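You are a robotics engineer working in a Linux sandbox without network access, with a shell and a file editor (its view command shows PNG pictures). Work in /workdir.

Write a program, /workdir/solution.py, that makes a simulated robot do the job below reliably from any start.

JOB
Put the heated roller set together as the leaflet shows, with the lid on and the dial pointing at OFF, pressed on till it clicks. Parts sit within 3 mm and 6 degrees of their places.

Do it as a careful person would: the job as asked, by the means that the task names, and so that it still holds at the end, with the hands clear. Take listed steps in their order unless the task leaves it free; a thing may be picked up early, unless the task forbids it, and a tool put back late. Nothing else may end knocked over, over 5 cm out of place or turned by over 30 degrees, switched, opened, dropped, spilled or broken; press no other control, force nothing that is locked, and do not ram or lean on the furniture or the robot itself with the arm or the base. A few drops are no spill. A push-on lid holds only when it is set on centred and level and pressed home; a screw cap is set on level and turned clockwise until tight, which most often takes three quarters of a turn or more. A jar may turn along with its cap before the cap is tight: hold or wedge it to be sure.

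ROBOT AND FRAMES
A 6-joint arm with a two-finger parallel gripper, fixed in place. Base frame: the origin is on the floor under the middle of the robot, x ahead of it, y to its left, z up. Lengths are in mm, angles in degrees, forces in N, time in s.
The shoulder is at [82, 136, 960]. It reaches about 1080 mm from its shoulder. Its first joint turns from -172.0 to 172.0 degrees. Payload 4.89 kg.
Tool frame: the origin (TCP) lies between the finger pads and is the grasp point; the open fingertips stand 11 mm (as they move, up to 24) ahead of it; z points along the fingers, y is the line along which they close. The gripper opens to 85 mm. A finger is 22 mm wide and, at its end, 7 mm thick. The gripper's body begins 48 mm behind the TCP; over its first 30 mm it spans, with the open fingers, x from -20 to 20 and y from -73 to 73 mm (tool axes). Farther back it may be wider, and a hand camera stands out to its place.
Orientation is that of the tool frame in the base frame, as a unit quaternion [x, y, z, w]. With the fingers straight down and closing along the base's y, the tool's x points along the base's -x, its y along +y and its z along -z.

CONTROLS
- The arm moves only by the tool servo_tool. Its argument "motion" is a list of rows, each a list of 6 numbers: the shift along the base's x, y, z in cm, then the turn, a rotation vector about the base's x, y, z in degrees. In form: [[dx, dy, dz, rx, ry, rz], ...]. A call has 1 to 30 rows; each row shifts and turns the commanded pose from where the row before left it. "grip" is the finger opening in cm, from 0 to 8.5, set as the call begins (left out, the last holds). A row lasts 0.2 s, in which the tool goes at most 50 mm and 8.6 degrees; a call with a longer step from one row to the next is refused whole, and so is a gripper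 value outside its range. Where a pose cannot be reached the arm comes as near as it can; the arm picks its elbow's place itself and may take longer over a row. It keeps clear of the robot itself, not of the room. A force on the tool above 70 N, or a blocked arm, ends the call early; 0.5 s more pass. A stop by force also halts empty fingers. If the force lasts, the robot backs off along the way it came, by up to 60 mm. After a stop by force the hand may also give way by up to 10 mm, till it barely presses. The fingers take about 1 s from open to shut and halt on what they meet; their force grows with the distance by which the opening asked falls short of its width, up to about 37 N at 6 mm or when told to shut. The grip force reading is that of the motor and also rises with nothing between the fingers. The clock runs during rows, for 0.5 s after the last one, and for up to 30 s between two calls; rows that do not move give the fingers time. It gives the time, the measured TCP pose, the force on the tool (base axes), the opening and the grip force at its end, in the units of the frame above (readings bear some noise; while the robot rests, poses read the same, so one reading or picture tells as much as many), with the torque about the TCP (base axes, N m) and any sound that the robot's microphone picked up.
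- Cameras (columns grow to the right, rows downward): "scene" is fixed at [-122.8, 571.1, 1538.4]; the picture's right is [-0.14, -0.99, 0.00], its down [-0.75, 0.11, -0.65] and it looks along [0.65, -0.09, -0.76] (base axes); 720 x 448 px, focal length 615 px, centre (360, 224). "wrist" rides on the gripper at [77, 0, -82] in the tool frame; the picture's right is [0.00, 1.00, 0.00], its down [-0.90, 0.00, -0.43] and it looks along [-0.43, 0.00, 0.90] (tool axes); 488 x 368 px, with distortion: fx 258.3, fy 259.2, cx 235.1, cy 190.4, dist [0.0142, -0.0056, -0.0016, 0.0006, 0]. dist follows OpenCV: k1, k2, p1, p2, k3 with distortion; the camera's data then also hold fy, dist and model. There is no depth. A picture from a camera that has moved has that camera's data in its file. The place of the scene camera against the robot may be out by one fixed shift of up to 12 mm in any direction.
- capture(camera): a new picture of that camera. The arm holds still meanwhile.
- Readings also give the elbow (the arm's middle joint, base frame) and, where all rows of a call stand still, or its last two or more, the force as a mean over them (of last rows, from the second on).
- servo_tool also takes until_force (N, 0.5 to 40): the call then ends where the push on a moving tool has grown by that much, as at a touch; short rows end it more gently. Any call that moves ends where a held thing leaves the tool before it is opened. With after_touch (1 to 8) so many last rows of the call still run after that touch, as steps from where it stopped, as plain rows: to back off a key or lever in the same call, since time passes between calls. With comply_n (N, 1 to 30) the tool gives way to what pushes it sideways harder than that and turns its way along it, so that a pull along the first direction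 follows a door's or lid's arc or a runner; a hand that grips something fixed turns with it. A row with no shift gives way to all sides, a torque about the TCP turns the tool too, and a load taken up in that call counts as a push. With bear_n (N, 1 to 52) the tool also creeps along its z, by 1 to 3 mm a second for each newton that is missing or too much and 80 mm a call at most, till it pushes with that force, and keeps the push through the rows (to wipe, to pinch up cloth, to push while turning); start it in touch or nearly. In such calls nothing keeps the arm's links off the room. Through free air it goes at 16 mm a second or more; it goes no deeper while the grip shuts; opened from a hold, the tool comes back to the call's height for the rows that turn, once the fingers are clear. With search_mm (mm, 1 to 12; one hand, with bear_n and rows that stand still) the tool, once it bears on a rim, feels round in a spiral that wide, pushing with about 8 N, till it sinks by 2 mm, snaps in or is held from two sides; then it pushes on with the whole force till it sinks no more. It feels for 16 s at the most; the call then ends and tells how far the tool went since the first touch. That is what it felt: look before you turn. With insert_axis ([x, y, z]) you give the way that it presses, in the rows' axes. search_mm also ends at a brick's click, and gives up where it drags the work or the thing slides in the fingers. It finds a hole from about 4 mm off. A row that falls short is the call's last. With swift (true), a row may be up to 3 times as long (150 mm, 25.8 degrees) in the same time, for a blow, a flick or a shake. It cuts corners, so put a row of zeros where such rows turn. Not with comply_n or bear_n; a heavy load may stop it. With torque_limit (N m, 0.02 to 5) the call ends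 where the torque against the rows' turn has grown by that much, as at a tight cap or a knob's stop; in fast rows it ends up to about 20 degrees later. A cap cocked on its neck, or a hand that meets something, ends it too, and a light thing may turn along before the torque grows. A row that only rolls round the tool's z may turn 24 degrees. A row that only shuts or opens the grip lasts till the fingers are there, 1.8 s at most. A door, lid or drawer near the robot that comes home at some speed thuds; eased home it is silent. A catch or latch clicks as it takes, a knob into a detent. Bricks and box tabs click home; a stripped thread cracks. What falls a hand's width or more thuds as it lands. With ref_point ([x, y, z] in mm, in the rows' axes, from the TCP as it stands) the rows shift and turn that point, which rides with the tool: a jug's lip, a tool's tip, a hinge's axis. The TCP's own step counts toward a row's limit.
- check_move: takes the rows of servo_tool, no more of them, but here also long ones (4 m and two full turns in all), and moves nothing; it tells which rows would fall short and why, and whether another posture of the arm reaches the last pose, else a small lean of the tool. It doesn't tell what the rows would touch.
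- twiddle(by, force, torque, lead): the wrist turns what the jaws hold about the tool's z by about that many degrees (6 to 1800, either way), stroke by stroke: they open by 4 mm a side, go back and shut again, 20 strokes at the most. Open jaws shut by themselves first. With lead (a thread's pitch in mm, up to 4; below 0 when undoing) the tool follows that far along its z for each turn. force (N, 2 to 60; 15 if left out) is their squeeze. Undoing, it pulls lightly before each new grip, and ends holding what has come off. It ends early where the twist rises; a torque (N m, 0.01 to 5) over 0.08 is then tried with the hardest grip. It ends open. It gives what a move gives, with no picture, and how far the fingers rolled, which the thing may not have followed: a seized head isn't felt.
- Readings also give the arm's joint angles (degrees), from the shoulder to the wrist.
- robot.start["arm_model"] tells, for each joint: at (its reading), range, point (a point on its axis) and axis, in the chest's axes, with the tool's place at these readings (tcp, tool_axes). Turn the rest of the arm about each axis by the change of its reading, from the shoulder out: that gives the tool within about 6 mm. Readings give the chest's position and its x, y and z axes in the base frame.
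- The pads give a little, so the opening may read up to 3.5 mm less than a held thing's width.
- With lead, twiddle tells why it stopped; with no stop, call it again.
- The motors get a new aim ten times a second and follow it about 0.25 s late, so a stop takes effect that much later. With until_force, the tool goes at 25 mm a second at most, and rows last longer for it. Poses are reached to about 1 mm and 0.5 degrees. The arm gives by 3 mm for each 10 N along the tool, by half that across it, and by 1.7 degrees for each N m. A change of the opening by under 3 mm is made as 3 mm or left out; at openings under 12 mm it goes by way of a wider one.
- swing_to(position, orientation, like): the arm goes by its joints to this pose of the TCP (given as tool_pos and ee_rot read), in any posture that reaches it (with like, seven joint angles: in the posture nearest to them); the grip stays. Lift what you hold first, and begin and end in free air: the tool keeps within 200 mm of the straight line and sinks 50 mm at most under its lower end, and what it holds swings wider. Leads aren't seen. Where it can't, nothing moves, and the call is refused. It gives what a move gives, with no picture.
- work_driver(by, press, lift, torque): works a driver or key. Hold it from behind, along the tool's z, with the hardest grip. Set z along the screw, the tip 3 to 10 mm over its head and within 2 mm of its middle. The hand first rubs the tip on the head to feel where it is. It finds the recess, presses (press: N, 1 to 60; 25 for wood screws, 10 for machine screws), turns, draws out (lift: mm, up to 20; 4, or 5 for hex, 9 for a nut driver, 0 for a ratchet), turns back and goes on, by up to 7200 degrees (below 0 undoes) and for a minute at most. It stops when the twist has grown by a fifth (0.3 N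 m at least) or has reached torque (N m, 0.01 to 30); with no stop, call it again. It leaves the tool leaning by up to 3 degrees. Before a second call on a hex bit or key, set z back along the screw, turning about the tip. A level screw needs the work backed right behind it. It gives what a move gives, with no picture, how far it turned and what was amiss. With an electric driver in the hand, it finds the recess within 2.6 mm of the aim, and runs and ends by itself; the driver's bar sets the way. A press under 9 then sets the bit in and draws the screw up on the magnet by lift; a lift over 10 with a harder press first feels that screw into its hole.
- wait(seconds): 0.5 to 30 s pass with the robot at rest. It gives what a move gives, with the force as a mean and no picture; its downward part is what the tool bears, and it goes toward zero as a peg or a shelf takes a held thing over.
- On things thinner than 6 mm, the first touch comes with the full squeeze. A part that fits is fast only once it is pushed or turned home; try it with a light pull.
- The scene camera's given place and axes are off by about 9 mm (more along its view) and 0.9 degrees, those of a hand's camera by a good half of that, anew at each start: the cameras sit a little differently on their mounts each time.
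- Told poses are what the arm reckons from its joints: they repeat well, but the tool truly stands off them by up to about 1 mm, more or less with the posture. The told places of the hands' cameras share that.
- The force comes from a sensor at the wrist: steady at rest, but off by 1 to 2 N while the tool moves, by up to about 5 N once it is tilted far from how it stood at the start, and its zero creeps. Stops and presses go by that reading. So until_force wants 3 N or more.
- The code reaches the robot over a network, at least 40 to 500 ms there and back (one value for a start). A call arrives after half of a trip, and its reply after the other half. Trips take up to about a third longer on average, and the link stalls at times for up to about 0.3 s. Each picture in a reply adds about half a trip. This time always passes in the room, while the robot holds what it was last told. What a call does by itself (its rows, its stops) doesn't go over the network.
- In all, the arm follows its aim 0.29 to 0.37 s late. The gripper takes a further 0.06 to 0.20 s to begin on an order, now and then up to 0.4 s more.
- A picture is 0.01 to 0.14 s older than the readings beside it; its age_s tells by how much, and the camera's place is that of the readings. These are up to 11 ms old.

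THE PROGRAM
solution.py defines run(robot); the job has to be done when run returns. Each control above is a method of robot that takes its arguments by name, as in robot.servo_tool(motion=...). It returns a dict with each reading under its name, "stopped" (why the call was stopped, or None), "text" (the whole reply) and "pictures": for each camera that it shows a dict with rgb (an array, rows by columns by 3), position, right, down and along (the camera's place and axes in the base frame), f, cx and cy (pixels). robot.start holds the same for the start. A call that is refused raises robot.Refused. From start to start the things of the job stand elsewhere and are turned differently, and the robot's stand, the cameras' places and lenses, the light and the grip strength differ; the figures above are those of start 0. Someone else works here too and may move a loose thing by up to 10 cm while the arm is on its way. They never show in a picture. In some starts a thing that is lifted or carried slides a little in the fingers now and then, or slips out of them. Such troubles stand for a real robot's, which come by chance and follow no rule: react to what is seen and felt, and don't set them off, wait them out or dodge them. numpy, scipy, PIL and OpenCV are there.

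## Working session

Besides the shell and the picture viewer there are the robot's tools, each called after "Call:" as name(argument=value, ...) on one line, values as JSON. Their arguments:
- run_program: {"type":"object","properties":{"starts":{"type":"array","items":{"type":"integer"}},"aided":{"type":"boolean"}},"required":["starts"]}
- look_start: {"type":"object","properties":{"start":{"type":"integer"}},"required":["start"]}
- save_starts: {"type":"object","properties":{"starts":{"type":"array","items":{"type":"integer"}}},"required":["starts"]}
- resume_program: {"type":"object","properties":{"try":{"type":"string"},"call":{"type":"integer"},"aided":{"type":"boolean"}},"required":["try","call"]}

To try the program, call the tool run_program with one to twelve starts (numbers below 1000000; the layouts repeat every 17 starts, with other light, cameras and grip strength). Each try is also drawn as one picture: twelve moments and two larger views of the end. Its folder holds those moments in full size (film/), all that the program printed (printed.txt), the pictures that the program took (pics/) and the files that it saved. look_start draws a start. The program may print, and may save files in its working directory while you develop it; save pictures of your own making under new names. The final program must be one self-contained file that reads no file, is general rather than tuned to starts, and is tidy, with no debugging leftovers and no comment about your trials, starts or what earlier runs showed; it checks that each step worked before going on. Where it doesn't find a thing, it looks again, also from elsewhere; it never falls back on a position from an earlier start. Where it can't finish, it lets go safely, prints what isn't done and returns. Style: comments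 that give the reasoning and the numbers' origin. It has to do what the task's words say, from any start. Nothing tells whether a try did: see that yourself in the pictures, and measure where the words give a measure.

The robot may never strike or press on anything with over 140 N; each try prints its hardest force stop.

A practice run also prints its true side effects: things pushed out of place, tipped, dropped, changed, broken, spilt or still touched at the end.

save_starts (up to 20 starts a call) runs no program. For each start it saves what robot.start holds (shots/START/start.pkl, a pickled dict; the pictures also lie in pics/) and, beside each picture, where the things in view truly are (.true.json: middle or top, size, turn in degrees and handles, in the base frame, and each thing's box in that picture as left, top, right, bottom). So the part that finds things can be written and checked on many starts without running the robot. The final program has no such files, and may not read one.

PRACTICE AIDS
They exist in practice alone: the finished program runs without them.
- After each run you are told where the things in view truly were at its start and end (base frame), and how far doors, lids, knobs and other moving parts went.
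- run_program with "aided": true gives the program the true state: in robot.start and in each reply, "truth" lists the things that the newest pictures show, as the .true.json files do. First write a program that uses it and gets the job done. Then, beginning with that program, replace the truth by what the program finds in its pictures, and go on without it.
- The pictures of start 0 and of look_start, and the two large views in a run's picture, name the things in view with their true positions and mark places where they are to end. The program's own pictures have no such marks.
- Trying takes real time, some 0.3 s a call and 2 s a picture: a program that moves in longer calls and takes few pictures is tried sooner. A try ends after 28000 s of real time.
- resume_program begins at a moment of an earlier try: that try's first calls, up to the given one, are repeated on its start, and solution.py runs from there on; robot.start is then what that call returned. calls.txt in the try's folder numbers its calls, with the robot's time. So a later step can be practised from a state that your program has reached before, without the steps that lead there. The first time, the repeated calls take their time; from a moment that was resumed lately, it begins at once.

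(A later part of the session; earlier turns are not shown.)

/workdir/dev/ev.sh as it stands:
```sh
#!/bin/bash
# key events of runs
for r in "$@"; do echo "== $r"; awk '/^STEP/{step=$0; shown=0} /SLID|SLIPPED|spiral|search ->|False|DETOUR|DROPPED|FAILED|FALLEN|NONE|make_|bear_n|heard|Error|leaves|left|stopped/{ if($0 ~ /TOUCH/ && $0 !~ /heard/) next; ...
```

```bash
cd /workdir; ls; ls src dev runs; wc -l src/*.py; W=230 dev/ev.sh runs/019_start0 runs/019_start5 | head -200
```

```text
dev
pics
runs
shots
solution.py
src
start0
dev:
build.py
cal0.py
chk.py
d0.py
ev.sh
lg.py
lib0.py
mech0.py
mont.py
pk.py
sub.py
t_base.py
t_drop.py
t_fall.py
t_find.py
t_hand.py
t_leaf.py
t_log.py
t_plan.py
t_step.py
t_survey.py
t_yaw.py
t_yaw2.py
trace.py
v0.py

runs:
002_start7
003_start0
004_start0
005_start0
006_start0
007_start0
008_start0
010_start1
010_start16
011_start0
011_start10
011_start11
011_start13
011_start2
011_start3
011_start4
011_start5
011_start6
011_start7
011_start8
011_start9
012_start0
012_start2
013_start0
013_start1
013_start2
013_start3
013_start4
013_start5
014_start3
015_start1
015_start10
015_start11
015_start12
015_start6
015_start7
015_start8
015_start9
016_start10
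016_start11
016_start3
016_start6
017_start13
017_start14
017_start15
017_start16
017_start2
018_start14
019_start0
019_start5

src:
a_head.py
b_geom.py
c_parts.py
d_view.py
e_arm.py
f_fit.py
g_calibrate.py
h_find.py
h_tumble.py
i_plan.py
j_scene.py
k_job.py
   18 src/a_head.py
   78 src/b_geom.py
  255 src/c_parts.py
  144 src/d_view.py
  192 src/e_arm.py
  131 src/f_fit.py
   57 src/g_calibrate.py
  217 src/h_find.py
  117 src/h_tumble.py
  120 src/i_plan.py
  264 src/j_scene.py
  318 src/k_job.py
 1911 total
== runs/019_start0
STEP 0 guard #19 t56
  DROPPED guard (501.1 679.2 856.2 y-43.3 t0.0)
    FALLEN guard [501.  679.3 870.2] (472.9 713.3 760.9 y-53.9 t14.5) err [-0.4 -0.1 -0.6] yaw 0.1 truetilt 14 cpu 2.6
  search -> 
    plan cost 7 w 6/26 spin -90 lean 14>0 roll 20 spare 99 DETOUR (472.9 713.3 760.9 y-53.9 t14.5)(433.6 764.6 740.0 y-30.0 t0.0) cpu 0.0
    plan cost 7 w 6/26 spin -90 lean 14>0 roll 20 spare 99 DETOUR (473.0 713.3 760.9 y-54.0 t14.5)(433.6 764.6 740.0 y-30.0 t0.0) cpu 0.0
    grip SLID foot [-0.7  0.3  0.7] rot [-0.   0.7 -0.1] err [ 0.3  0.1 -0.5] yaw 0.1 truetilt 1
STEP 1 medium roller #101 t206
  DROPPED medium roller (313.7 729.9 807.3 y117.3 t18.2)
    FALLEN medium roller [305.6 790.1 754. ] (301.5 764.9 757.0 y-9.3 t93.4) err [-0.  -0.6 -0.6] yaw 6.7 truetilt 93 cpu 1.1
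  search -> 
    plan cost 6 w 28/48 spin -100 lean 10>0 roll -14 spare 81 DETOUR (301.5 764.9 757.0 y-9.3 t93.4)(459.7 742.2 757.0 y-157.5 t90.0) cpu 1.7
    plan cost 6 w 28/48 spin -100 lean 10>0 roll -14 spare 81 DETOUR (301.7 764.9 757.0 y-9.3 t93.4)(459.7 742.2 757.0 y-157.5 t90.0) cpu 1.7
  take -> False
    plan cost 6 w 28/48 spin -100 lean 10>0 roll -14 spare 81 DETOUR (301.7 764.9 757.0 y-9.3 t93.4)(459.7 742.2 757.0 y-157.5 t90.0) cpu 1.8
  take -> False
    FALLEN medium roller [317.2 788.9 754. ] (313.9 762.7 757.1 y-33.6 t93.7) err [ 0.3 -0.6 -0.7] yaw 137.4 truetilt 93 cpu 1.2
  search -> 
    plan cost 5 w 28/48 spin 180 lean 8>0 roll -18 spare 79 DETOUR (313.9 762.7 757.1 y-33.6 t93.7)(460.1 742.4 757.0 y-68.4 t90.0) cpu 1.8
    plan cost 5 w 28/48 spin 180 lean 8>0 roll -18 spare 79 DETOUR (314.0 762.7 757.1 y-33.6 t93.7)(460.1 742.4 757.0 y-68.4 t90.0) cpu 1.8
    plan cost 1 w 28/48 spin 0 lean 0>0 roll -61 spare 100 DETOUR (460.1 742.4 757.0 y-68.4 t90.0)(330.5 815.1 757.0 y-118.3 t90.0) cpu 2.1
    plan cost 1 w 28/48 spin 0 lean 0>0 roll -59 spare 97 DETOUR (463.5 745.2 757.0 y106.5 t90.0)(330.5 815.1 757.0 y-118.4 t90.0) cpu 2.1
    grip SLID foot [-0.8  0.   2.7] rot [-0.  -3.9 -0. ] err [ 0.2  0.7 -0.9] yaw 79.0 truetilt 93
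    plan cost 14 w 28/48 spin 10 lean 31>60 roll -1 spare 206 DETOUR (330.5 815.1 757.0 y-118.4 t90.0)(288.8 722.1 740.0 y150.0 t0.0) cpu 0.9
    plan cost 14 w 28/48 spin 10 lean 31>60 roll -1 spare 207 DETOUR (330.4 814.2 757.0 y71.8 t90.0)(288.8 722.1 740.0 y150.0 t0.0) cpu 0.9
    grip SLID foot [-0.1  0.1  2. ] rot [ 0.  -2.3  0.1] err [-1.2  0.7 -1. ] yaw -15.0 truetilt 3
STEP 4 medium clamp #295 t575
  DROPPED medium clamp (318.6 533.2 806.7 y-127.9 t18.1)
    FALLEN medium clamp [360.4 455.5 756.9] None None cpu 2.5
    FALLEN medium clamp [314.  536.6 823.8] None None cpu 2.1
    FALLEN medium clamp [364.9 454.9 756.9] (374.3 451.2 753.2 y-111.1 t89.4) err [-1.  -0.9  1.2] yaw -1.1 truetilt 90 cpu 1.6
  search -> 
    plan cost 17 w 34/54 spin -62 lean 32>60 roll 75 spare 446 DETOUR (374.3 451.2 753.2 y-111.1 t89.4)(272.3 557.5 740.0 y-90.0 t0.0) cpu 0.5
  take -> False
    plan cost 17 w 34/54 spin -62 lean 32>60 roll 75 spare 446 DETOUR (374.9 450.4 753.2 y-111.0 t89.4)(272.3 557.5 740.0 y-90.0 t0.0) cpu 0.5
    plan cost 17 w 34/54 spin -62 lean 32>60 roll 75 spare 446 DETOUR (374.8 450.6 753.2 y-111.1 t89.4)(272.3 557.5 740.0 y-90.0 t0.0) cpu 0.5
STEP 7 small roller #445 t860
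  DROPPED small roller (527.0 470.2 858.6 y113.9 t17.9)
    FALLEN small roller [493.2 409.  751.5] (497.4 434.3 754.2 y161.7 t93.6) err [-0.1 -0.3 -0.5] yaw 173.7 truetilt 93 cpu 0.9
  search -> 
    plan cost 11 w 23/43 spin 20 lean 34>60 roll -60 spare 443 DETOUR (497.4 434.3 754.2 y161.7 t93.6)(408.4 361.3 740.0 y180.0 t0.0) cpu 0.7
    plan cost 11 w 23/43 spin 20 lean 34>60 roll -60 spare 443 DETOUR (497.4 434.2 754.2 y161.7 t93.6)(408.4 361.3 740.0 y180.0 t0.0) cpu 0.8
    grip SLID foot [-0.  -0.2  1.9] rot [ 0.   1.5 -0. ] err [-0.9 -0.4 -1.3] yaw -153.1 truetilt 0
STEP 9 small clamp #546 t1047
  DROPPED small clamp (487.3 592.7 857.2 y-102.9 t17.8)
    FALLEN small clamp [488.8 799.9 754.5] (470.6 808.5 754.1 y-98.1 t89.8) err [ 0.3  0.  -0.6] yaw 179.9 truetilt 90 cpu 2.4
  search -> 
    plan cost 11 w 29/49 spin -118 lean 45>45 roll -113 spare 54 DETOUR (506.2 803.4 754.2 y81.9 t90.2)(317.2 790.4 740.0 y0.0 t0.0) cpu 1.3
    plan cost 11 w 29/49 spin -118 lean 45>45 roll -114 spare 54 DETOUR (506.0 803.5 754.2 y82.0 t90.2)(317.2 790.4 740.0 y0.0 t0.0) cpu 0.2
STEP 11 dial #656 t1258
  DROPPED dial (640.3 304.9 811.1 y-97.6 t18.0)
    FALLEN dial [712.6 279.3 753. ] None None cpu 2.8
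    FALLEN dial [637.8 304.8 819.2] None None cpu 3.0
    FALLEN dial [711.2 280.6 753. ] None None cpu 3.0
  search -> 
    FALLEN dial [712.7 279.5 753. ] None None cpu 3.0
    FALLEN dial [640.4 304.9 811.1] None None cpu 3.0
    FALLEN dial [711.6 280.6 753. ] None None cpu 3.0
  search -> 
  make_safe -> 
    FALLEN dial [712.6 279.5 753. ] None None cpu 3.0
    FALLEN dial [640.4 304.9 811.1] None None cpu 3.0
    FALLEN dial [711.1 279.3 753. ] None None cpu 3.0
  search -> 
  make_safe -> 
    FALLEN dial [712.5 279.4 753. ] (706.1 277.2 754.7 y-90.9 t117.5) err [0.3 0.5 2.8] yaw 0.1 truetilt 180 cpu 3.0
  search -> 
    plan cost 7 w 26/46 spin -120 lean 14>15 roll -6 spare 157 DETOUR (706.1 277.2 754.7 y-90.9 t117.5)(638.1 291.8 753.0 y153.2 t90.0) cpu 1.3
    plan cost 7 w 26/46 spin -120 lean 14>15 roll -3 spare 158 DETOUR (706.4 277.7 754.7 y-93.8 t117.5)(638.1 291.8 753.0 y153.2 t90.0) cpu 1.3
  take -> False
    plan cost 7 w 26/46 spin -120 lean 14>15 roll -3 spare 158 DETOUR (706.4 277.7 754.7 y-93.8 t117.5)(638.1 291.8 753.0 y153.2 t90.0) cpu 1.3
    plan cost 7 w 26/46 spin -120 lean 14>15 roll -2 spare 159 DETOUR (706.1 278.0 754.7 y-95.2 t117.5)(638.1 291.8 753.0 y153.3 t90.0) cpu 1.3
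  take -> False
    plan cost 7 w 26/46 spin -120 lean 14>15 roll -2 spare 159 DETOUR (706.1 278.0 754.7 y-95.2 t117.5)(638.1 291.8 753.0 y153.3 t90.0) cpu 1.3
    plan cost 7 w 26/46 spin -120 lean 14>15 roll -2 spare 159 DETOUR (706.1 277.9 754.7 y-95.1 t117.5)(638.1 291.8 753.0 y153.3 t90.0) cpu 1.3
  take -> False
    plan cost 7 w 26/46 spin -120 lean 14>15 roll -2 spare 159 DETOUR (706.1 277.9 754.7 y-95.1 t117.5)(638.1 291.8 753.0 y153.3 t90.0) cpu 1.3
    plan cost 7 w 26/46 spin -120 lean 14>15 roll -1 spare 160 DETOUR (706.1 278.1 754.7 y-96.6 t117.5)(638.1 291.8 753.0 y153.3 t90.0) cpu 1.3
  take -> False
    plan cost 7 w 26/46 spin -120 lean 14>15 roll -1 spare 160 DETOUR (706.1 278.1 754.7 y-96.6 t117.5)(638.1 291.8 753.0 y153.3 t90.0) cpu 1.3
    plan cost 7 w 26/46 spin -120 lean 14>15 roll 1 spare 161 DETOUR (706.1 278.2 754.7 y-97.7 t117.5)(638.1 291.8 753.0 y153.3 t90.0) cpu 1.3
  take -> False
    plan cost 7 w 26/46 spin -120 lean 14>15 roll 1 spare 161 DETOUR (706.1 278.2 754.7 y-97.7 t117.5)(638.1 291.8 753.0 y153.3 t90.0) cpu 1.2
    plan cost 7 w 26/46 spin -120 lean 14>15 roll 1 spare 161 DETOUR (706.1 278.2 754.7 y-98.2 t117.5)(638.1 291.8 753.0 y153.3 t90.0) cpu 1.3
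  take -> False
    plan cost 7 w 26/46 spin -120 lean 14>15 roll 1 spare 161 DETOUR (706.1 278.2 754.7 y-98.2 t117.5)(638.1 291.8 753.0 y153.3 t90.0) cpu 1.3
    plan cost 7 w 26/46 spin -120 lean 14>15 roll 1 spare 162 DETOUR (706.0 278.3 754.7 y-98.7 t117.5)(638.1 291.8 753.0 y153.3 t90.0) cpu 1.3
  take -> False
    plan cost 7 w 26/46 spin -120 lean 14>15 roll 1 spare 162 DETOUR (706.0 278.3 754.7 y-98.7 t117.5)(638.1 291.8 753.0 y153.3 t90.0) cpu 1.3
    plan cost 7 w 26/46 spin -120 lean 14>15 roll 1 spare 162 DETOUR (706.1 278.3 754.7 y-98.8 t117.5)(638.1 291.8 753.0 y153.3 t90.0) cpu 1.3
  take -> False
    plan cost 7 w 26/46 spin -120 lean 14>15 roll 1 spare 162 DETOUR (706.1 278.3 754.7 y-98.8 t117.5)(638.1 291.8 753.0 y153.3 t90.0) cpu 1.3
    plan cost 7 w 26/46 spin -120 lean 14>15 roll 2 spare 163 DETOUR (706.2 278.5 754.7 y-99.9 t117.5)(638.1 291.8 753.0 y153.3 t90.0) cpu 1.3
  take -> False
  !!FAILED in do_step the dial could not be fitted
== runs/019_start5
STEP 0 guard #19 t60
  DROPPED guard (425.2 725.2 856.7 y-40.9 t0.1)
    FALLEN guard [425.1 725.1 870.7] (418.9 747.0 770.2 y-45.7 t18.7) err [ 0.3 -0.5 -0.6] yaw 0.3 truetilt 19 cpu 2.6
  search -> 
    plan cost 6 w 6/26 spin -90 lean 19>0 roll 17 spare 27 DETOUR (418.9 747.0 770.2 y-45.7 t18.7)(382.6 833.2 740.2 y-30.0 t0.0) cpu 0.0
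    plan cost 6 w 6/26 spin -90 lean 19>0 roll 17 spare 27 DETOUR (418.9 746.9 770.2 y-45.7 t18.7)(382.6 833.2 740.2 y-30.0 t0.0) cpu 0.0
STEP 1 medium roller #99 t223
  DROPPED medium roller (254.5 702.0 807.2 y120.4 t17.8)
    FALLEN medium roller [250.3 744.8 754.2] (241.5 720.6 756.9 y-130.9 t93.6) err [ 0.9 -0.1 -0.9] yaw -115.9 truetilt 93 cpu 1.1
  search -> 
    plan cost 2 w 28/48 spin 180 lean 4>0 roll -5 spare 134 DETOUR (241.5 720.6 756.9 y-130.9 t93.6)(268.9 606.4 757.2 y-64.1 t90.0) cpu 1.7
    plan cost 2 w 28/48 spin 180 lean 4>0 roll -5 spare 134 DETOUR (241.5 720.5 756.9 y-130.7 t93.6)(268.9 606.4 757.2 y-64.1 t90.0) cpu 1.7
    plan cost 10 w 28/48 spin 0 lean 30>60 roll -69 spare 393 DETOUR (268.9 606.4 757.2 y-64.1 t90.0)(257.6 504.8 740.2 y-120.0 t0.0) cpu 0.8
    plan cost 10 w 28/48 spin 0 lean 30>60 roll -69 spare 393 DETOUR (267.6 605.8 757.2 y111.7 t90.0)(257.6 504.8 740.2 y-120.0 t0.0) cpu 0.8
    grip SLID foot [0.2 0.2 1.5] rot [ 0.  -1.8  0.1] err [-0.1 -0.8  1. ] yaw 145.2 truetilt 4
STEP 3 large roller #220 t479
  take -> False
  take -> False
    grip SLID foot [ 0.6  0.2 -3.7] rot [-0.1  0.9  0. ] err [-0.3  0.1  0. ] yaw 54.2 truetilt 1
STEP 4 medium clamp #256 t550
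  DROPPED medium clamp (496.9 428.3 806.7 y6.5 t18.0)
  search -> 
STEP 7 small roller #369 t808
    #385 t841 [297.5, 638.4, 914.5] F [-0.1, -1.2, -0.4] w 36.7 {'grip': 3.7} ['heard: thud']
  DROPPED small roller (301.6 655.9 859.2 y128.9 t18.0)
    FALLEN small roller [202.5 813.7 751.7] None None cpu 0.9
    FALLEN small roller [299.7 647.5 885.7] None None cpu 0.3
  search -> 
STEP 8 small roller #451 t972
    FALLEN small roller [201.8 814.6 751.7] None None cpu 1.0
    FALLEN small roller [475.5 550.4 784.1] None None cpu 0.4
  search -> 
  make_safe -> 
    FALLEN small roller [201.9 814.5 751.7] None None cpu 1.0
    FALLEN small roller [475.5 550.4 784.1] None None cpu 0.3
  search -> 
  make_safe -> 
    FALLEN small roller [201.9 814.3 751.7] None None cpu 1.0
    FALLEN small roller [475.5 550.4 784.1] None None cpu 0.3
  search -> 
  make_safe -> 
  !!FAILED in do_step the small roller is not found
```

```bash
cd /workdir; cat src/a_head.py src/b_geom.py src/c_parts.py src/d_view.py
```

```text
"""Puts the heated roller set together: guard, back rollers, their clamps, front
rollers, their clamps, dial (at OFF, pressed till it snaps), lid.

The scene camera only says roughly where the set lies.  All measuring is done with
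the wrist camera, by fitting the parts' known outlines to its pictures; the camera's
mount is calibrated on the base's printed marks first.  Every part is measured before
it is taken, again in the fingers before it is fitted, and once more in its seat.

Lengths are in mm, angles in degrees, forces in N.  Poses are 4 x 4 matrices.
"""
import itertools

import cv2
import numpy as np
from scipy import ndimage
from scipy.optimize import least_squares
from scipy.spatial.transform import Rotation


# ---------------------------------------------------------------- geometry

UP = np.array([0.0, 0.0, 1.0])
inv = np.linalg.inv
norm = np.linalg.norm


def shift(x, y=0.0, z=0.0):
    T = np.eye(4)
    T[:3, 3] = (x, y, z) if np.isscalar(x) else x
    return T


def turn(rotvec):
    """A rotation by a vector in degrees; a plain number turns about z."""
    T = np.eye(4)
    vector = rotvec * UP if np.ndim(rotvec) == 0 else rotvec
    T[:3, :3] = cv2.Rodrigues(np.radians(np.asarray(vector, float)))[0]
    return T


def rotvec(T):
    return Rotation.from_matrix(T[..., :3, :3]).as_rotvec(degrees=True)


def motion(six):
    return shift(six[:3]) @ turn(six[3:6])


def apply(T, points):
    return np.asarray(points, float) @ T[:3, :3].T + T[:3, 3]


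def wrap(angle):
    return (angle + 180.0) % 360.0 - 180.0


def heading(vector):
    return float(np.degrees(np.arctan2(vector[1], vector[0])))


def direction(angle):
    a = np.radians(angle)
    return np.stack([np.cos(a), np.sin(a), np.zeros_like(a)], -1)


def unit(v):
    return v / (norm(v, axis=-1, keepdims=True) + 1e-9)


def apart(points, distance, count):
    """The first so many points that keep a distance from each other."""
    chosen = []
    for point in points:
        if len(chosen) < count and all(norm(point - other) > distance for other in chosen):
            chosen.append(point)
    return chosen


def tilt(T):
    """Angle between a part's axis and the vertical."""
    return float(np.degrees(np.arccos(np.clip(T[2, 2], -1, 1))))


def hand(yaw, lean=0.0):
    """Fingers down with the camera on the side of `yaw`.  A lean tips the fingers about
    their closing line towards that side, so the camera comes over them."""
    return turn(yaw) @ turn([0, -lean, 0]) @ np.diag([1.0, -1.0, -1.0, 1.0])


class Failed(Exception):
    """A step that cannot be finished."""


class Slipped(Exception):
    """The part has left the fingers."""

# ---------------------------------------------------------------- the parts
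# Sizes are those of the set itself, measured in close pictures and between the fingers.
# A part's frame stands in the middle of its foot, turned as the base is when it is fitted:
# x to the right, y to the back.

def arc(radius, z, x=0.0, y=0.0, gap=0.0):
    """Points anticlockwise round a circle that is open by twice `gap` towards -y."""
    return np.array([x, y, z]) + radius * direction(np.linspace(gap - 90, 270 - gap, 41))


def block(x, y, half_x, half_y, low, high, rounding=0.0):
    """A solid as middle, half sizes of its core, radius about z, and rounding of all edges."""
    core = np.array([half_x, half_y, (high - low) / 2]) - rounding
    return (x, y, (low + high) / 2, *core, 0.0, rounding)


def drum(radius, low, high, x=0.0, y=0.0, rounding=0.0):
    return (x, y, (low + high) / 2, 0, 0, (high - low) / 2 - rounding, radius - rounding, rounding)


def corners(x, y, half_x, half_y, low, high, rounding=0.0):
    """Points on a box that is rounded on all its edges."""
    signs = np.array(list(itertools.product((-1, 1), repeat=3)))
    ball = unit(np.array(list(itertools.product((0, 0.5, 1), repeat=3))[1:]))
    half = np.array([half_x, half_y, (high - low) / 2]) - rounding
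    points = signs[:, None] * (half + rounding * ball) + (x, y, (low + high) / 2)
    return np.unique(points.reshape(-1, 3), axis=0)


class Outline:
    """A line to be found in pictures, with the look `shade` on its left (None: any look).
    With `hull`, the points span a convex body and the line is its silhouette; it does not show
    where the rest of its part lies less than `joined` mm behind it."""

    def __init__(self, points, shade, hull=False, joined=0.0, weight=1.0, step=2.0):
        self.points, self.shade = np.array(points, float), shade
        self.hull, self.joined, self.weight, self.step = hull, joined, weight, step

    def trace(self, eye):
        """Evenly spaced points and tangents, as seen from `eye`."""
        points = self.points
        if self.hull:
            sight = unit(points.mean(0) - eye)
            right = unit(np.cross(sight, np.eye(3)[abs(sight).argmin()]))
            seen = (points - eye) @ np.column_stack([right, np.cross(right, sight), sight])
            flat = (1000 * seen[:, :2] / seen[:, 2:]).astype(np.float32)
            order = cv2.convexHull(flat, returnPoints=False).ravel()
            points = points[[*order, order[0]]]
        steps = np.diff(points, axis=0)
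        ends = np.cumsum(norm(steps, axis=1))
        count = max(round(ends[-1] / self.step), 1)
        along = (np.arange(count) + 0.5) * ends[-1] / count
        i = np.searchsorted(ends, along)
        tangents = unit(steps[i])
        return points[i + 1] - tangents * (ends[i] - along)[:, None], tangents


class Kind:
    """Shape, look and ways to hold a part.

    holds   (spins, width, point), best first: the directions in which the camera may lie, the
            width between the pads, and where their middle goes
    core    (frame, radius, length) of the cylinder that bears the colour
    period  the turn after which the part looks the same
    entry   how high over its seat it first meets the other parts
    least   how much of its outline a picture must show for it to count as found
    """

    def __init__(self, name, solids, outlines=(), holds=(), colour=None, core=None, bore=0.0,
                 period=360.0, entry=0.0, least=0.6):
        self.name, self.outlines, self.holds = name, list(outlines), holds
        self.colour, self.core, self.bore = colour, core, bore
        self.period, self.entry, self.least = period, entry, least
        self.solids = np.array(solids, float)
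        half = self.solids[:, 3:6] + self.solids[:, 7:] + self.solids[:, 6:7] * (1, 1, 0)
        low, high = (self.solids[:, :3] - half).min(0), (self.solids[:, :3] + half).max(0)
        self.middle, self.half = (low + high) / 2, (high - low) / 2
        self.radius, self.height, self.round = self.half[0], high[2], bool(self.solids[0, 6])
        self.box = self.middle + self.half * list(itertools.product(np.linspace(-1, 1, 5), repeat=3))

    def distance(self, points):
        """Distance of points from the surface; negative inside."""
        d = abs(points[..., None, :] - self.solids[:, :3]) - self.solids[:, 3:6]
        side = (np.hypot(*np.maximum(d[..., :2], 0).T).T + np.minimum(d[..., :2].max(-1), 0)
                - self.solids[:, 6])
        outside = np.hypot(np.maximum(side, 0), np.maximum(d[..., 2], 0))
        result = (outside + np.minimum(np.maximum(side, d[..., 2]), 0) - self.solids[:, 7]).min(-1)
        if self.bore:
            x, y = abs(points[..., 0]), points[..., 1]
            middle = (self.radius + self.bore) / 2
            end = middle * direction(GAP - 90)
            off = np.where(y * end[0] < x * end[1], np.hypot(x - end[0], y - end[1]), abs(np.hypot(x, y) - middle))
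            result = np.maximum(result, off - (self.radius - middle))
        return result


GAP = 45.0  # half the opening of a clamp, to the centres of its rounded ends
ANY_SPIN = np.arange(0.0, 360.0, 10.0)


def roller(size, colour, radius, disc):
    body = np.vstack([arc(radius, 4), arc(radius, 53.7), arc(radius - 1.5, 56)])
    flange = np.vstack([arc(radius + 3, 0), arc(radius + 3, 3), arc(radius + 2.3, 4)])
    return Kind(size + " roller", [drum(radius, 0, 56, rounding=2), drum(radius + 3, 0, 4)],
                [Outline(arc(disc, 56), "light", weight=2, step=1.5),
                 Outline(body, colour, hull=True, joined=200),
                 Outline(flange, colour, hull=True, joined=200)],
                [(ANY_SPIN, 2 * radius, (0, 0, 45))], colour, (shift(0, 0, 28), radius, 52),
                period=10, entry=42, least=0.7)


def clamp(size, colour, radius):
    bore, drop = radius - 2.6, 36 * UP
    outer, inner = arc(radius, 36, gap=GAP), arc(bore, 36, gap=GAP)
    outlines = [Outline(line, None) for line in (outer, inner, outer - drop, inner - drop)]
    low, high = (arc(radius + 0.15, z, gap=47.3) for z in (14.1, 21.7))   # the coloured band
    outlines += [Outline([*outer, *(outer - drop)], None, hull=True),
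                 Outline(low, colour), Outline([low[-1], high[-1]], colour, step=1.2),
                 Outline(high[::-1], colour), Outline([high[0], low[0]], colour, step=1.2)]
    for x, y, _ in (outer + inner)[[0, -1]] / 2:   # the wall's ends are half round
        outlines.append(Outline([*arc(1.3, 0, x, y), *arc(1.3, 36, x, y)], None, hull=True, joined=6, step=1.5))
    # The pads bear best on the wall, 15 degrees or more from its ends, and the turn is best seen
    # with the gap towards the camera.  At need one pad bears on an end, within the friction's cone.
    holds = [(side + np.arange(-28, 29, 7), 2 * radius, (0, 0, 28)) for side in (270, 90)]
    holds.append((np.add.outer([20, 125, 200, 305], np.arange(0, 36, 7)).ravel(), 2 * radius - 0.8, (0, 0, 28)))
    return Kind(size + " clamp", [drum(radius, 0, 36)], outlines, holds, colour, (shift(0, 0, 18), radius, 3),
                bore, entry=52, least=0.55)


ROLLERS = [roller("large", "pink", 17.0, 7.0), roller("medium", "blue", 14.0, 5.7),
           roller("small", "yellow", 11.5, 4.8)]
CLAMPS = [clamp("large", "pink", 19.9), clamp("medium", "blue", 16.9), clamp("small", "yellow", 14.45)]
OTHER_END = shift(0, 0, 36) @ turn([0, 180, 0])   # a clamp is the same either way up

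DECK = 38.0  # height of the base's top
# Posts, in the order in which they get their rollers: x, y, radius, size of roller.
POSTS = [(0, 46.3, 7.0, 1), (-54, 46.3, 9.5, 0), (54, 46.3, 9.5, 0),
         (-44, -6.7, 5.0, 2), (44, -6.7, 5.0, 2)]
SHAFT = (21.5, -60.5)
MIDDLE = 19.8  # y of the guard's and the lid's middle
LAMP = np.array([-69.8, -60.5, DECK])

BASE = Kind(
    "base",
    [block(0, 0, 95, 85, 3, DECK, 6), drum(3, 0, DECK + 9, *SHAFT)]
    + [drum(r, 0, DECK + 48, x, y) for x, y, r, _ in POSTS],
    [Outline(arc(4.9, DECK, *LAMP[:2]), "dark", weight=2, step=1.5),
     Outline([(-6.6, -60.5, DECK), (-0.9, -63.9, DECK), (-0.9, -57.1, DECK), (-6.6, -60.5, DECK)],
             "dark", weight=2, step=1.5),
     Outline(arc(3.6, DECK, -25.3, -60.5), "dark", weight=2, step=1.5),   # the O of OFF
     Outline(arc(3.6, DECK, 54.7, -60.5), "dark", weight=2, step=1.5),    # the O of HOT
     Outline(corners(0, 0, 95, 85, 3, DECK, 6), None, hull=True, weight=0.5, step=8)])

GUARD = Kind(
    "guard", [block(0, 0, 83, 53, 0, 6), block(0, -30, 3, 14, 0, 28, 2)],
    [Outline(corners(0, 0, 83, 53, 0, 6), "slate", hull=True, step=5)]
    + [Outline(arc(r + 0.5, 6, x, y - MIDDLE), None, step=3) for x, y, r, _ in POSTS],
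    [((90, 270), 6, (0, -27, 20.5)), ((0, 180), 28, (0, -30, 20.5))], entry=48)

DIAL = Kind(
    "dial", [drum(13, 0, 17, rounding=1.5)],
    [Outline([(-11.5, 0, 17), (4.7, -3.2, 17), (4.7, 3.2, 17), (-11.5, 0, 17)], "light", step=1.2),
     Outline([*arc(12.95, 0), *arc(12.95, 15.3), *arc(11.5, 17)], "purple", hull=True)],
    [(ANY_SPIN, 26, (0, 0, 15))], "purple", (shift(0, 0, 8.5), 13, 14), entry=7, least=0.65)

# The lid is clear, so its inner edges show too.
LID = Kind(
    "lid", [block(0, 0, 87.5, 57.5, 0, 70.5, 4), block(0, 0, 30, 7, 70, 90, 4.5)],
    [Outline(corners(0, 0, 30, 7, 70, 90, 4.5), "purple", hull=True, step=1.5),
     Outline(corners(0, 0, 87.5, 57.5, -4, 70.5, 4).clip((-99, -99, 0)), None, hull=True, step=6)]
    + [Outline(np.array([(1, 1, 1), (-1, 1, 1), (-1, -1, 1), (1, -1, 1), (1, 1, 1)]) * (84.4, 54.4, z),
               None, step=6) for z in (1, 64.5)],
    [((0, 180), 14, (0, 0, 87)), ((90, 270), 60, (0, 0, 87))],
    "purple", (shift(0, 0, 80) @ turn([0, 90, 0]), 8, 54), period=180, entry=62, least=0.5)

# The leaflet is an A3 board that leans back at 60 degrees; its frame lies in it, on its lower edge.
LEAFLET = Kind("leaflet", [block(0, 152, 212, 156, -8, 0)],
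               [Outline([(-210, 7, 0), (210, 7, 0), (210, 304, 0), (-210, 304, 0), (-210, 7, 0)], None, step=6)])
LEAFLET_LEAN = turn([60, 0, 0])

# The leaflet's steps: each part with its seat in the base's frame.  Rollers stand on the 6 mm
# guard, clamps on the rollers' 4 mm flanges; the dial stays 2 mm high till it is pressed.
STEPS = [(GUARD, shift(0, MIDDLE, DECK))]
STEPS += [(kinds[size], shift(x, y, DECK + z)) for row in (POSTS[:3], POSTS[3:])
          for kinds, z in ((ROLLERS, 6), (CLAMPS, 10)) for x, y, _, size in row]
BACK_ROW_DONE = 7   # steps: the guard, three rollers, three clamps
STEPS += [(DIAL, shift(*SHAFT, DECK + 2)), (LID, shift(0, MIDDLE, DECK))]


class Thing:
    """A part, or anything else in the way, with its pose."""

    def __init__(self, kind, pose):
        self.kind, self.pose = kind, pose

    @property
    def place(self):
        return self.pose[:3, 3]

    @property
    def middle(self):
        return apply(self.pose, self.kind.middle)

    @property
    def upright(self):
        return tilt(self.pose) < 4

    def distance(self, points):
        return self.kind.distance(apply(inv(self.pose), points))

    def surface(self):
        return apply(self.pose, np.vstack([outline.points for outline in self.kind.outlines]))


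# ---------------------------------------------------------------- the hand

def fingertip(width):
    """How far the fingertips stand ahead of the TCP: they swing on 57 mm links, from
    11 mm when open to 24 mm when shut."""
    return 24.0 - 57.0 + np.sqrt(57.0 ** 2 - (width / 2 - 6.0) ** 2)


def hand_balls(width):
    """The hand as balls (x, y, z, radius) in the tool frame.  Sizes are the given ones;
    those of the links and the camera are read off pictures and rounded up."""
    tip, half = fingertip(width), width / 2
    balls = []
    for side in (-1, 1):
        balls += [(x, side * (half + 3.5), tip - 3.5 - z, 3.5)
                  for x in (-7.5, 0, 7.5) for z in (0, 7.5, 15, 22.5, 30)]
        balls += [(x, side * (half + 3.5), tip - 1, 1) for x in (-10, 10)]
        balls += [(x, side * (half + 8), tip - z, 5) for x in (-3, 3) for z in (11, 19, 27)]
        balls += [(x, side * (half + 10), tip - 42, 9) for x in (-8, 8)]
        balls += [(x, side * (0.7 * half + 25), tip - 55, 11) for x in (-8, 8)]
    balls += [(0, y, -66, 22) for y in (-52, -26, 0, 26, 52)]
    balls += [(0, 0, z, 44) for z in (-110, -150, -195)]
    balls += [(45, 0, -110, 20), (83, 0, -95, 28)]
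    return np.array(balls, float)


def fingers(width):
    """What of the hand can hide things from its camera, in the tool frame."""
    tip, half = fingertip(width), width / 2
    return Kind("fingers", [solid for side in (-1, 1) for solid in (
        block(0, side * (half + 4), 11, 3.7, tip - 39, tip + 0.5),
        block(0, side * (half + 8), 7, 7.5, tip - 40, tip - 6),
        block(0, side * (half + 41), 16, 40, -75, tip - 35))] + [block(0, 0, 22, 50, -90, -48)])


# Edges of the fully open pads that the hand's camera sees, in the tool frame.
PAD_EDGES = np.array([[(-10.45, 42.5, -24), (-10.45, 42.5, -1)], [(-5, 42.6, 11), (6, 42.6, 11)],
                      [(8.45, 43.5, 11), (8.45, 48.5, 11)], [(11, 49.3, -24), (11, 49.3, -1)],
                      [(11, 44.05, -24), (11, 44.05, -1)], [(11, 44.5, -26.2), (11, 48, -26.2)]])
PADS = Kind("pads", [drum(1, 0, 1)],
            [Outline(edge * (1, side, 1), None, step=1) for edge in PAD_EDGES for side in (-1, 1)])

# ---------------------------------------------------------------- pictures

# Hue range and least saturation of the parts' colours; daylight shifts hues by 15 degrees.
COLOURS = {"pink": (300, 348, 0.36), "blue": (198, 225, 0.52),
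           "yellow": (42, 75, 0.48), "purple": (240, 285, 0.36)}


class View:
    """One picture with its camera.  For the hand's camera, `tool` and `width` say where the
    fingers were."""

    def __init__(self, picture, tool=None, width=None):
        self.picture = picture
        self.rgb = picture["rgb"].astype(np.float32)
        self.hsv = cv2.cvtColor(self.rgb / 255, cv2.COLOR_RGB2HSV)
        self.told = shift(picture["position"])
        axes = np.column_stack([picture[k] for k in ("right", "down", "along")])
        self.told[:3, :3] = Rotation.from_matrix(axes).as_matrix()
        self.camera = self.told
        self.focal = np.array([picture["f"], picture.get("fy", picture["f"])])
        self.centre = np.array([picture["cx"], picture["cy"]])
        self.lens = np.array(picture.get("dist", np.zeros(5)), float)
        self.tool, self.width = tool, width
        self.hand = [Thing(fingers(width), tool)] if width is not None else []
        self.cache = {}

    def correct(self, mount, fix):
        """Applies a calibration: the camera's told pose on the tool, and its true pose in the
        frame of the told one.  The camera's pose is told more finely than the tool's."""
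        self.camera, self.tool = self.told @ fix, self.told @ inv(mount)
        for thing in self.hand:
            thing.pose = self.tool
        return self

    @property
    def eye(self):
        return self.camera[:3, 3]

    def bend(self, x, y):
        k1, k2, p1, p2, k3 = self.lens
        r2 = np.minimum(x * x + y * y, 2.5)
        gain = 1 + r2 * (k1 + r2 * (k2 + r2 * k3))
        return np.stack([x * gain + 2 * p1 * x * y + p2 * (r2 + 2 * x * x),
                         y * gain + p1 * (r2 + 2 * y * y) + 2 * p2 * x * y], -1)

    def project(self, points, camera=None):
        camera = self.camera if camera is None else camera
        q = (np.asarray(points, float) - camera[:3, 3]) @ camera[:3, :3]
        depth = np.maximum(q[..., 2], 1.0)
        return self.bend(q[..., 0] / depth, q[..., 1] / depth) * self.focal + self.centre

    def ray(self, pixels):
        xy = seen = (np.asarray(pixels, float) - self.centre) / self.focal
        for _ in range(3):
            xy = xy + seen - self.bend(xy[..., 0], xy[..., 1])
        return unit(np.concatenate([xy, np.ones_like(xy[..., :1])], -1) @ self.camera[:3, :3].T)

    def on_level(self, pixels, z):
        ray = self.ray(pixels)
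        return self.eye + ray * (z - self.eye[2]) / np.minimum(ray[..., 2:], -0.02)

    def scale(self, point):
        """Pixels per mm at a point."""
        return self.focal[0] / max((point - self.eye) @ self.camera[:3, 2], 1.0)

    def inside(self, pixels, margin=2):
        size = np.array(self.rgb.shape[1::-1])
        return ((pixels >= margin) & (pixels <= size - 1 - margin)).all(-1)

    def sample(self, image, pixels):
        maps = pixels.reshape(-1, pixels.shape[-2], 2).astype(np.float32)
        values = cv2.remap(image, maps, None, cv2.INTER_LINEAR, borderMode=cv2.BORDER_REPLICATE)
        return values.reshape(pixels.shape[:-1] + image.shape[2:])

    def clear(self):
        """Where the hand is not in the way."""
        mask = np.ones(self.rgb.shape[:2], np.uint8)
        for thing in self.hand:
            for x, y, z, a, b, c, *_ in thing.kind.solids:
                pixels = self.project(apply(thing.pose, corners(x, y, a + 1, b + 1, z - c, z + c + 1)))
                cv2.fillConvexPoly(mask, cv2.convexHull(pixels.clip(-3000, 3000).astype(np.int32)), 0)
        return mask > 0

    def colour(self, name):
        return has_colour(self.hsv, name)

    def shade(self, name):
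        """A picture that is high where a surface has the named look."""
        red, green, blue = np.moveaxis(self.rgb, -1, 0)
        peak = self.rgb.max(-1) + 15
        if name in ("light", "dark", "slate"):
            light = np.log(self.rgb.min(-1) + 15)
            return {"light": light, "dark": -light, "slate": (blue - red) / peak - light / 2}[name]
        return 2 * {"pink": red - green, "blue": blue - red, "purple": blue - green,
                    "yellow": np.minimum(red, green) - blue}[name] / peak

    def slopes(self, name):
        """Gradients of a shade; for None, of the three colours relative to the brightness."""
        if name not in self.cache:
            image = cv2.GaussianBlur(self.shade(name) if name else self.rgb, (0, 0), 0.6)
            level = 1 if name else cv2.blur(self.rgb.mean(-1), (7, 7))[..., None] + 20
            self.cache[name] = [cv2.Sobel(image, -1, *order, scale=1 / 8) / level
                                for order in ((1, 0), (0, 1))]
        return self.cache[name]

    def across(self, name, pixels, normals):
        dx, dy = (self.sample(slope, pixels) for slope in self.slopes(name))
        if name:
            return -(dx * normals[..., 0] + dy * normals[..., 1])
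        return norm(dx * normals[..., :1] + dy * normals[..., 1:], axis=-1)


def has_colour(hsv, name):
    low, high, saturation = COLOURS[name]
    return (hsv[..., 0] > low) & (hsv[..., 0] < high) & (hsv[..., 1] > saturation) & (hsv[..., 2] > 0.1)


def blobs(mask, least=4):
    """Connected patches of a mask, each as its pixels (column, row)."""
    labels, _ = ndimage.label(mask)
    for number, box in enumerate(ndimage.find_objects(labels), 1):
        rows, columns = np.nonzero(labels[box] == number)
        if len(rows) >= least:
            yield np.column_stack([columns + box[1].start, rows + box[0].start])


def rough_centre(view, table):
    """Middle of the densest group of roller-sized coloured spots within the arm's reach."""
    spots = []
    for name in COLOURS:
        for pixels in blobs(view.colour(name)):
            point = view.on_level(pixels.mean(0), table + 30)
            area = len(pixels) / view.scale(point) ** 2
            # A dial shows about 550 square mm, a large roller about 2300.
            if 350 < area < 3200 and 300 < norm(point[:2]) < 1250:
                spots.append(point)
    if len(spots) < 3:
        return None
    spots = np.array(spots)
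    near = norm(spots - spots[:, None], axis=-1) < 420
    group = spots[near[near.sum(1).argmax()]]
    return (group.min(0) + group.max(0)) / 2
```

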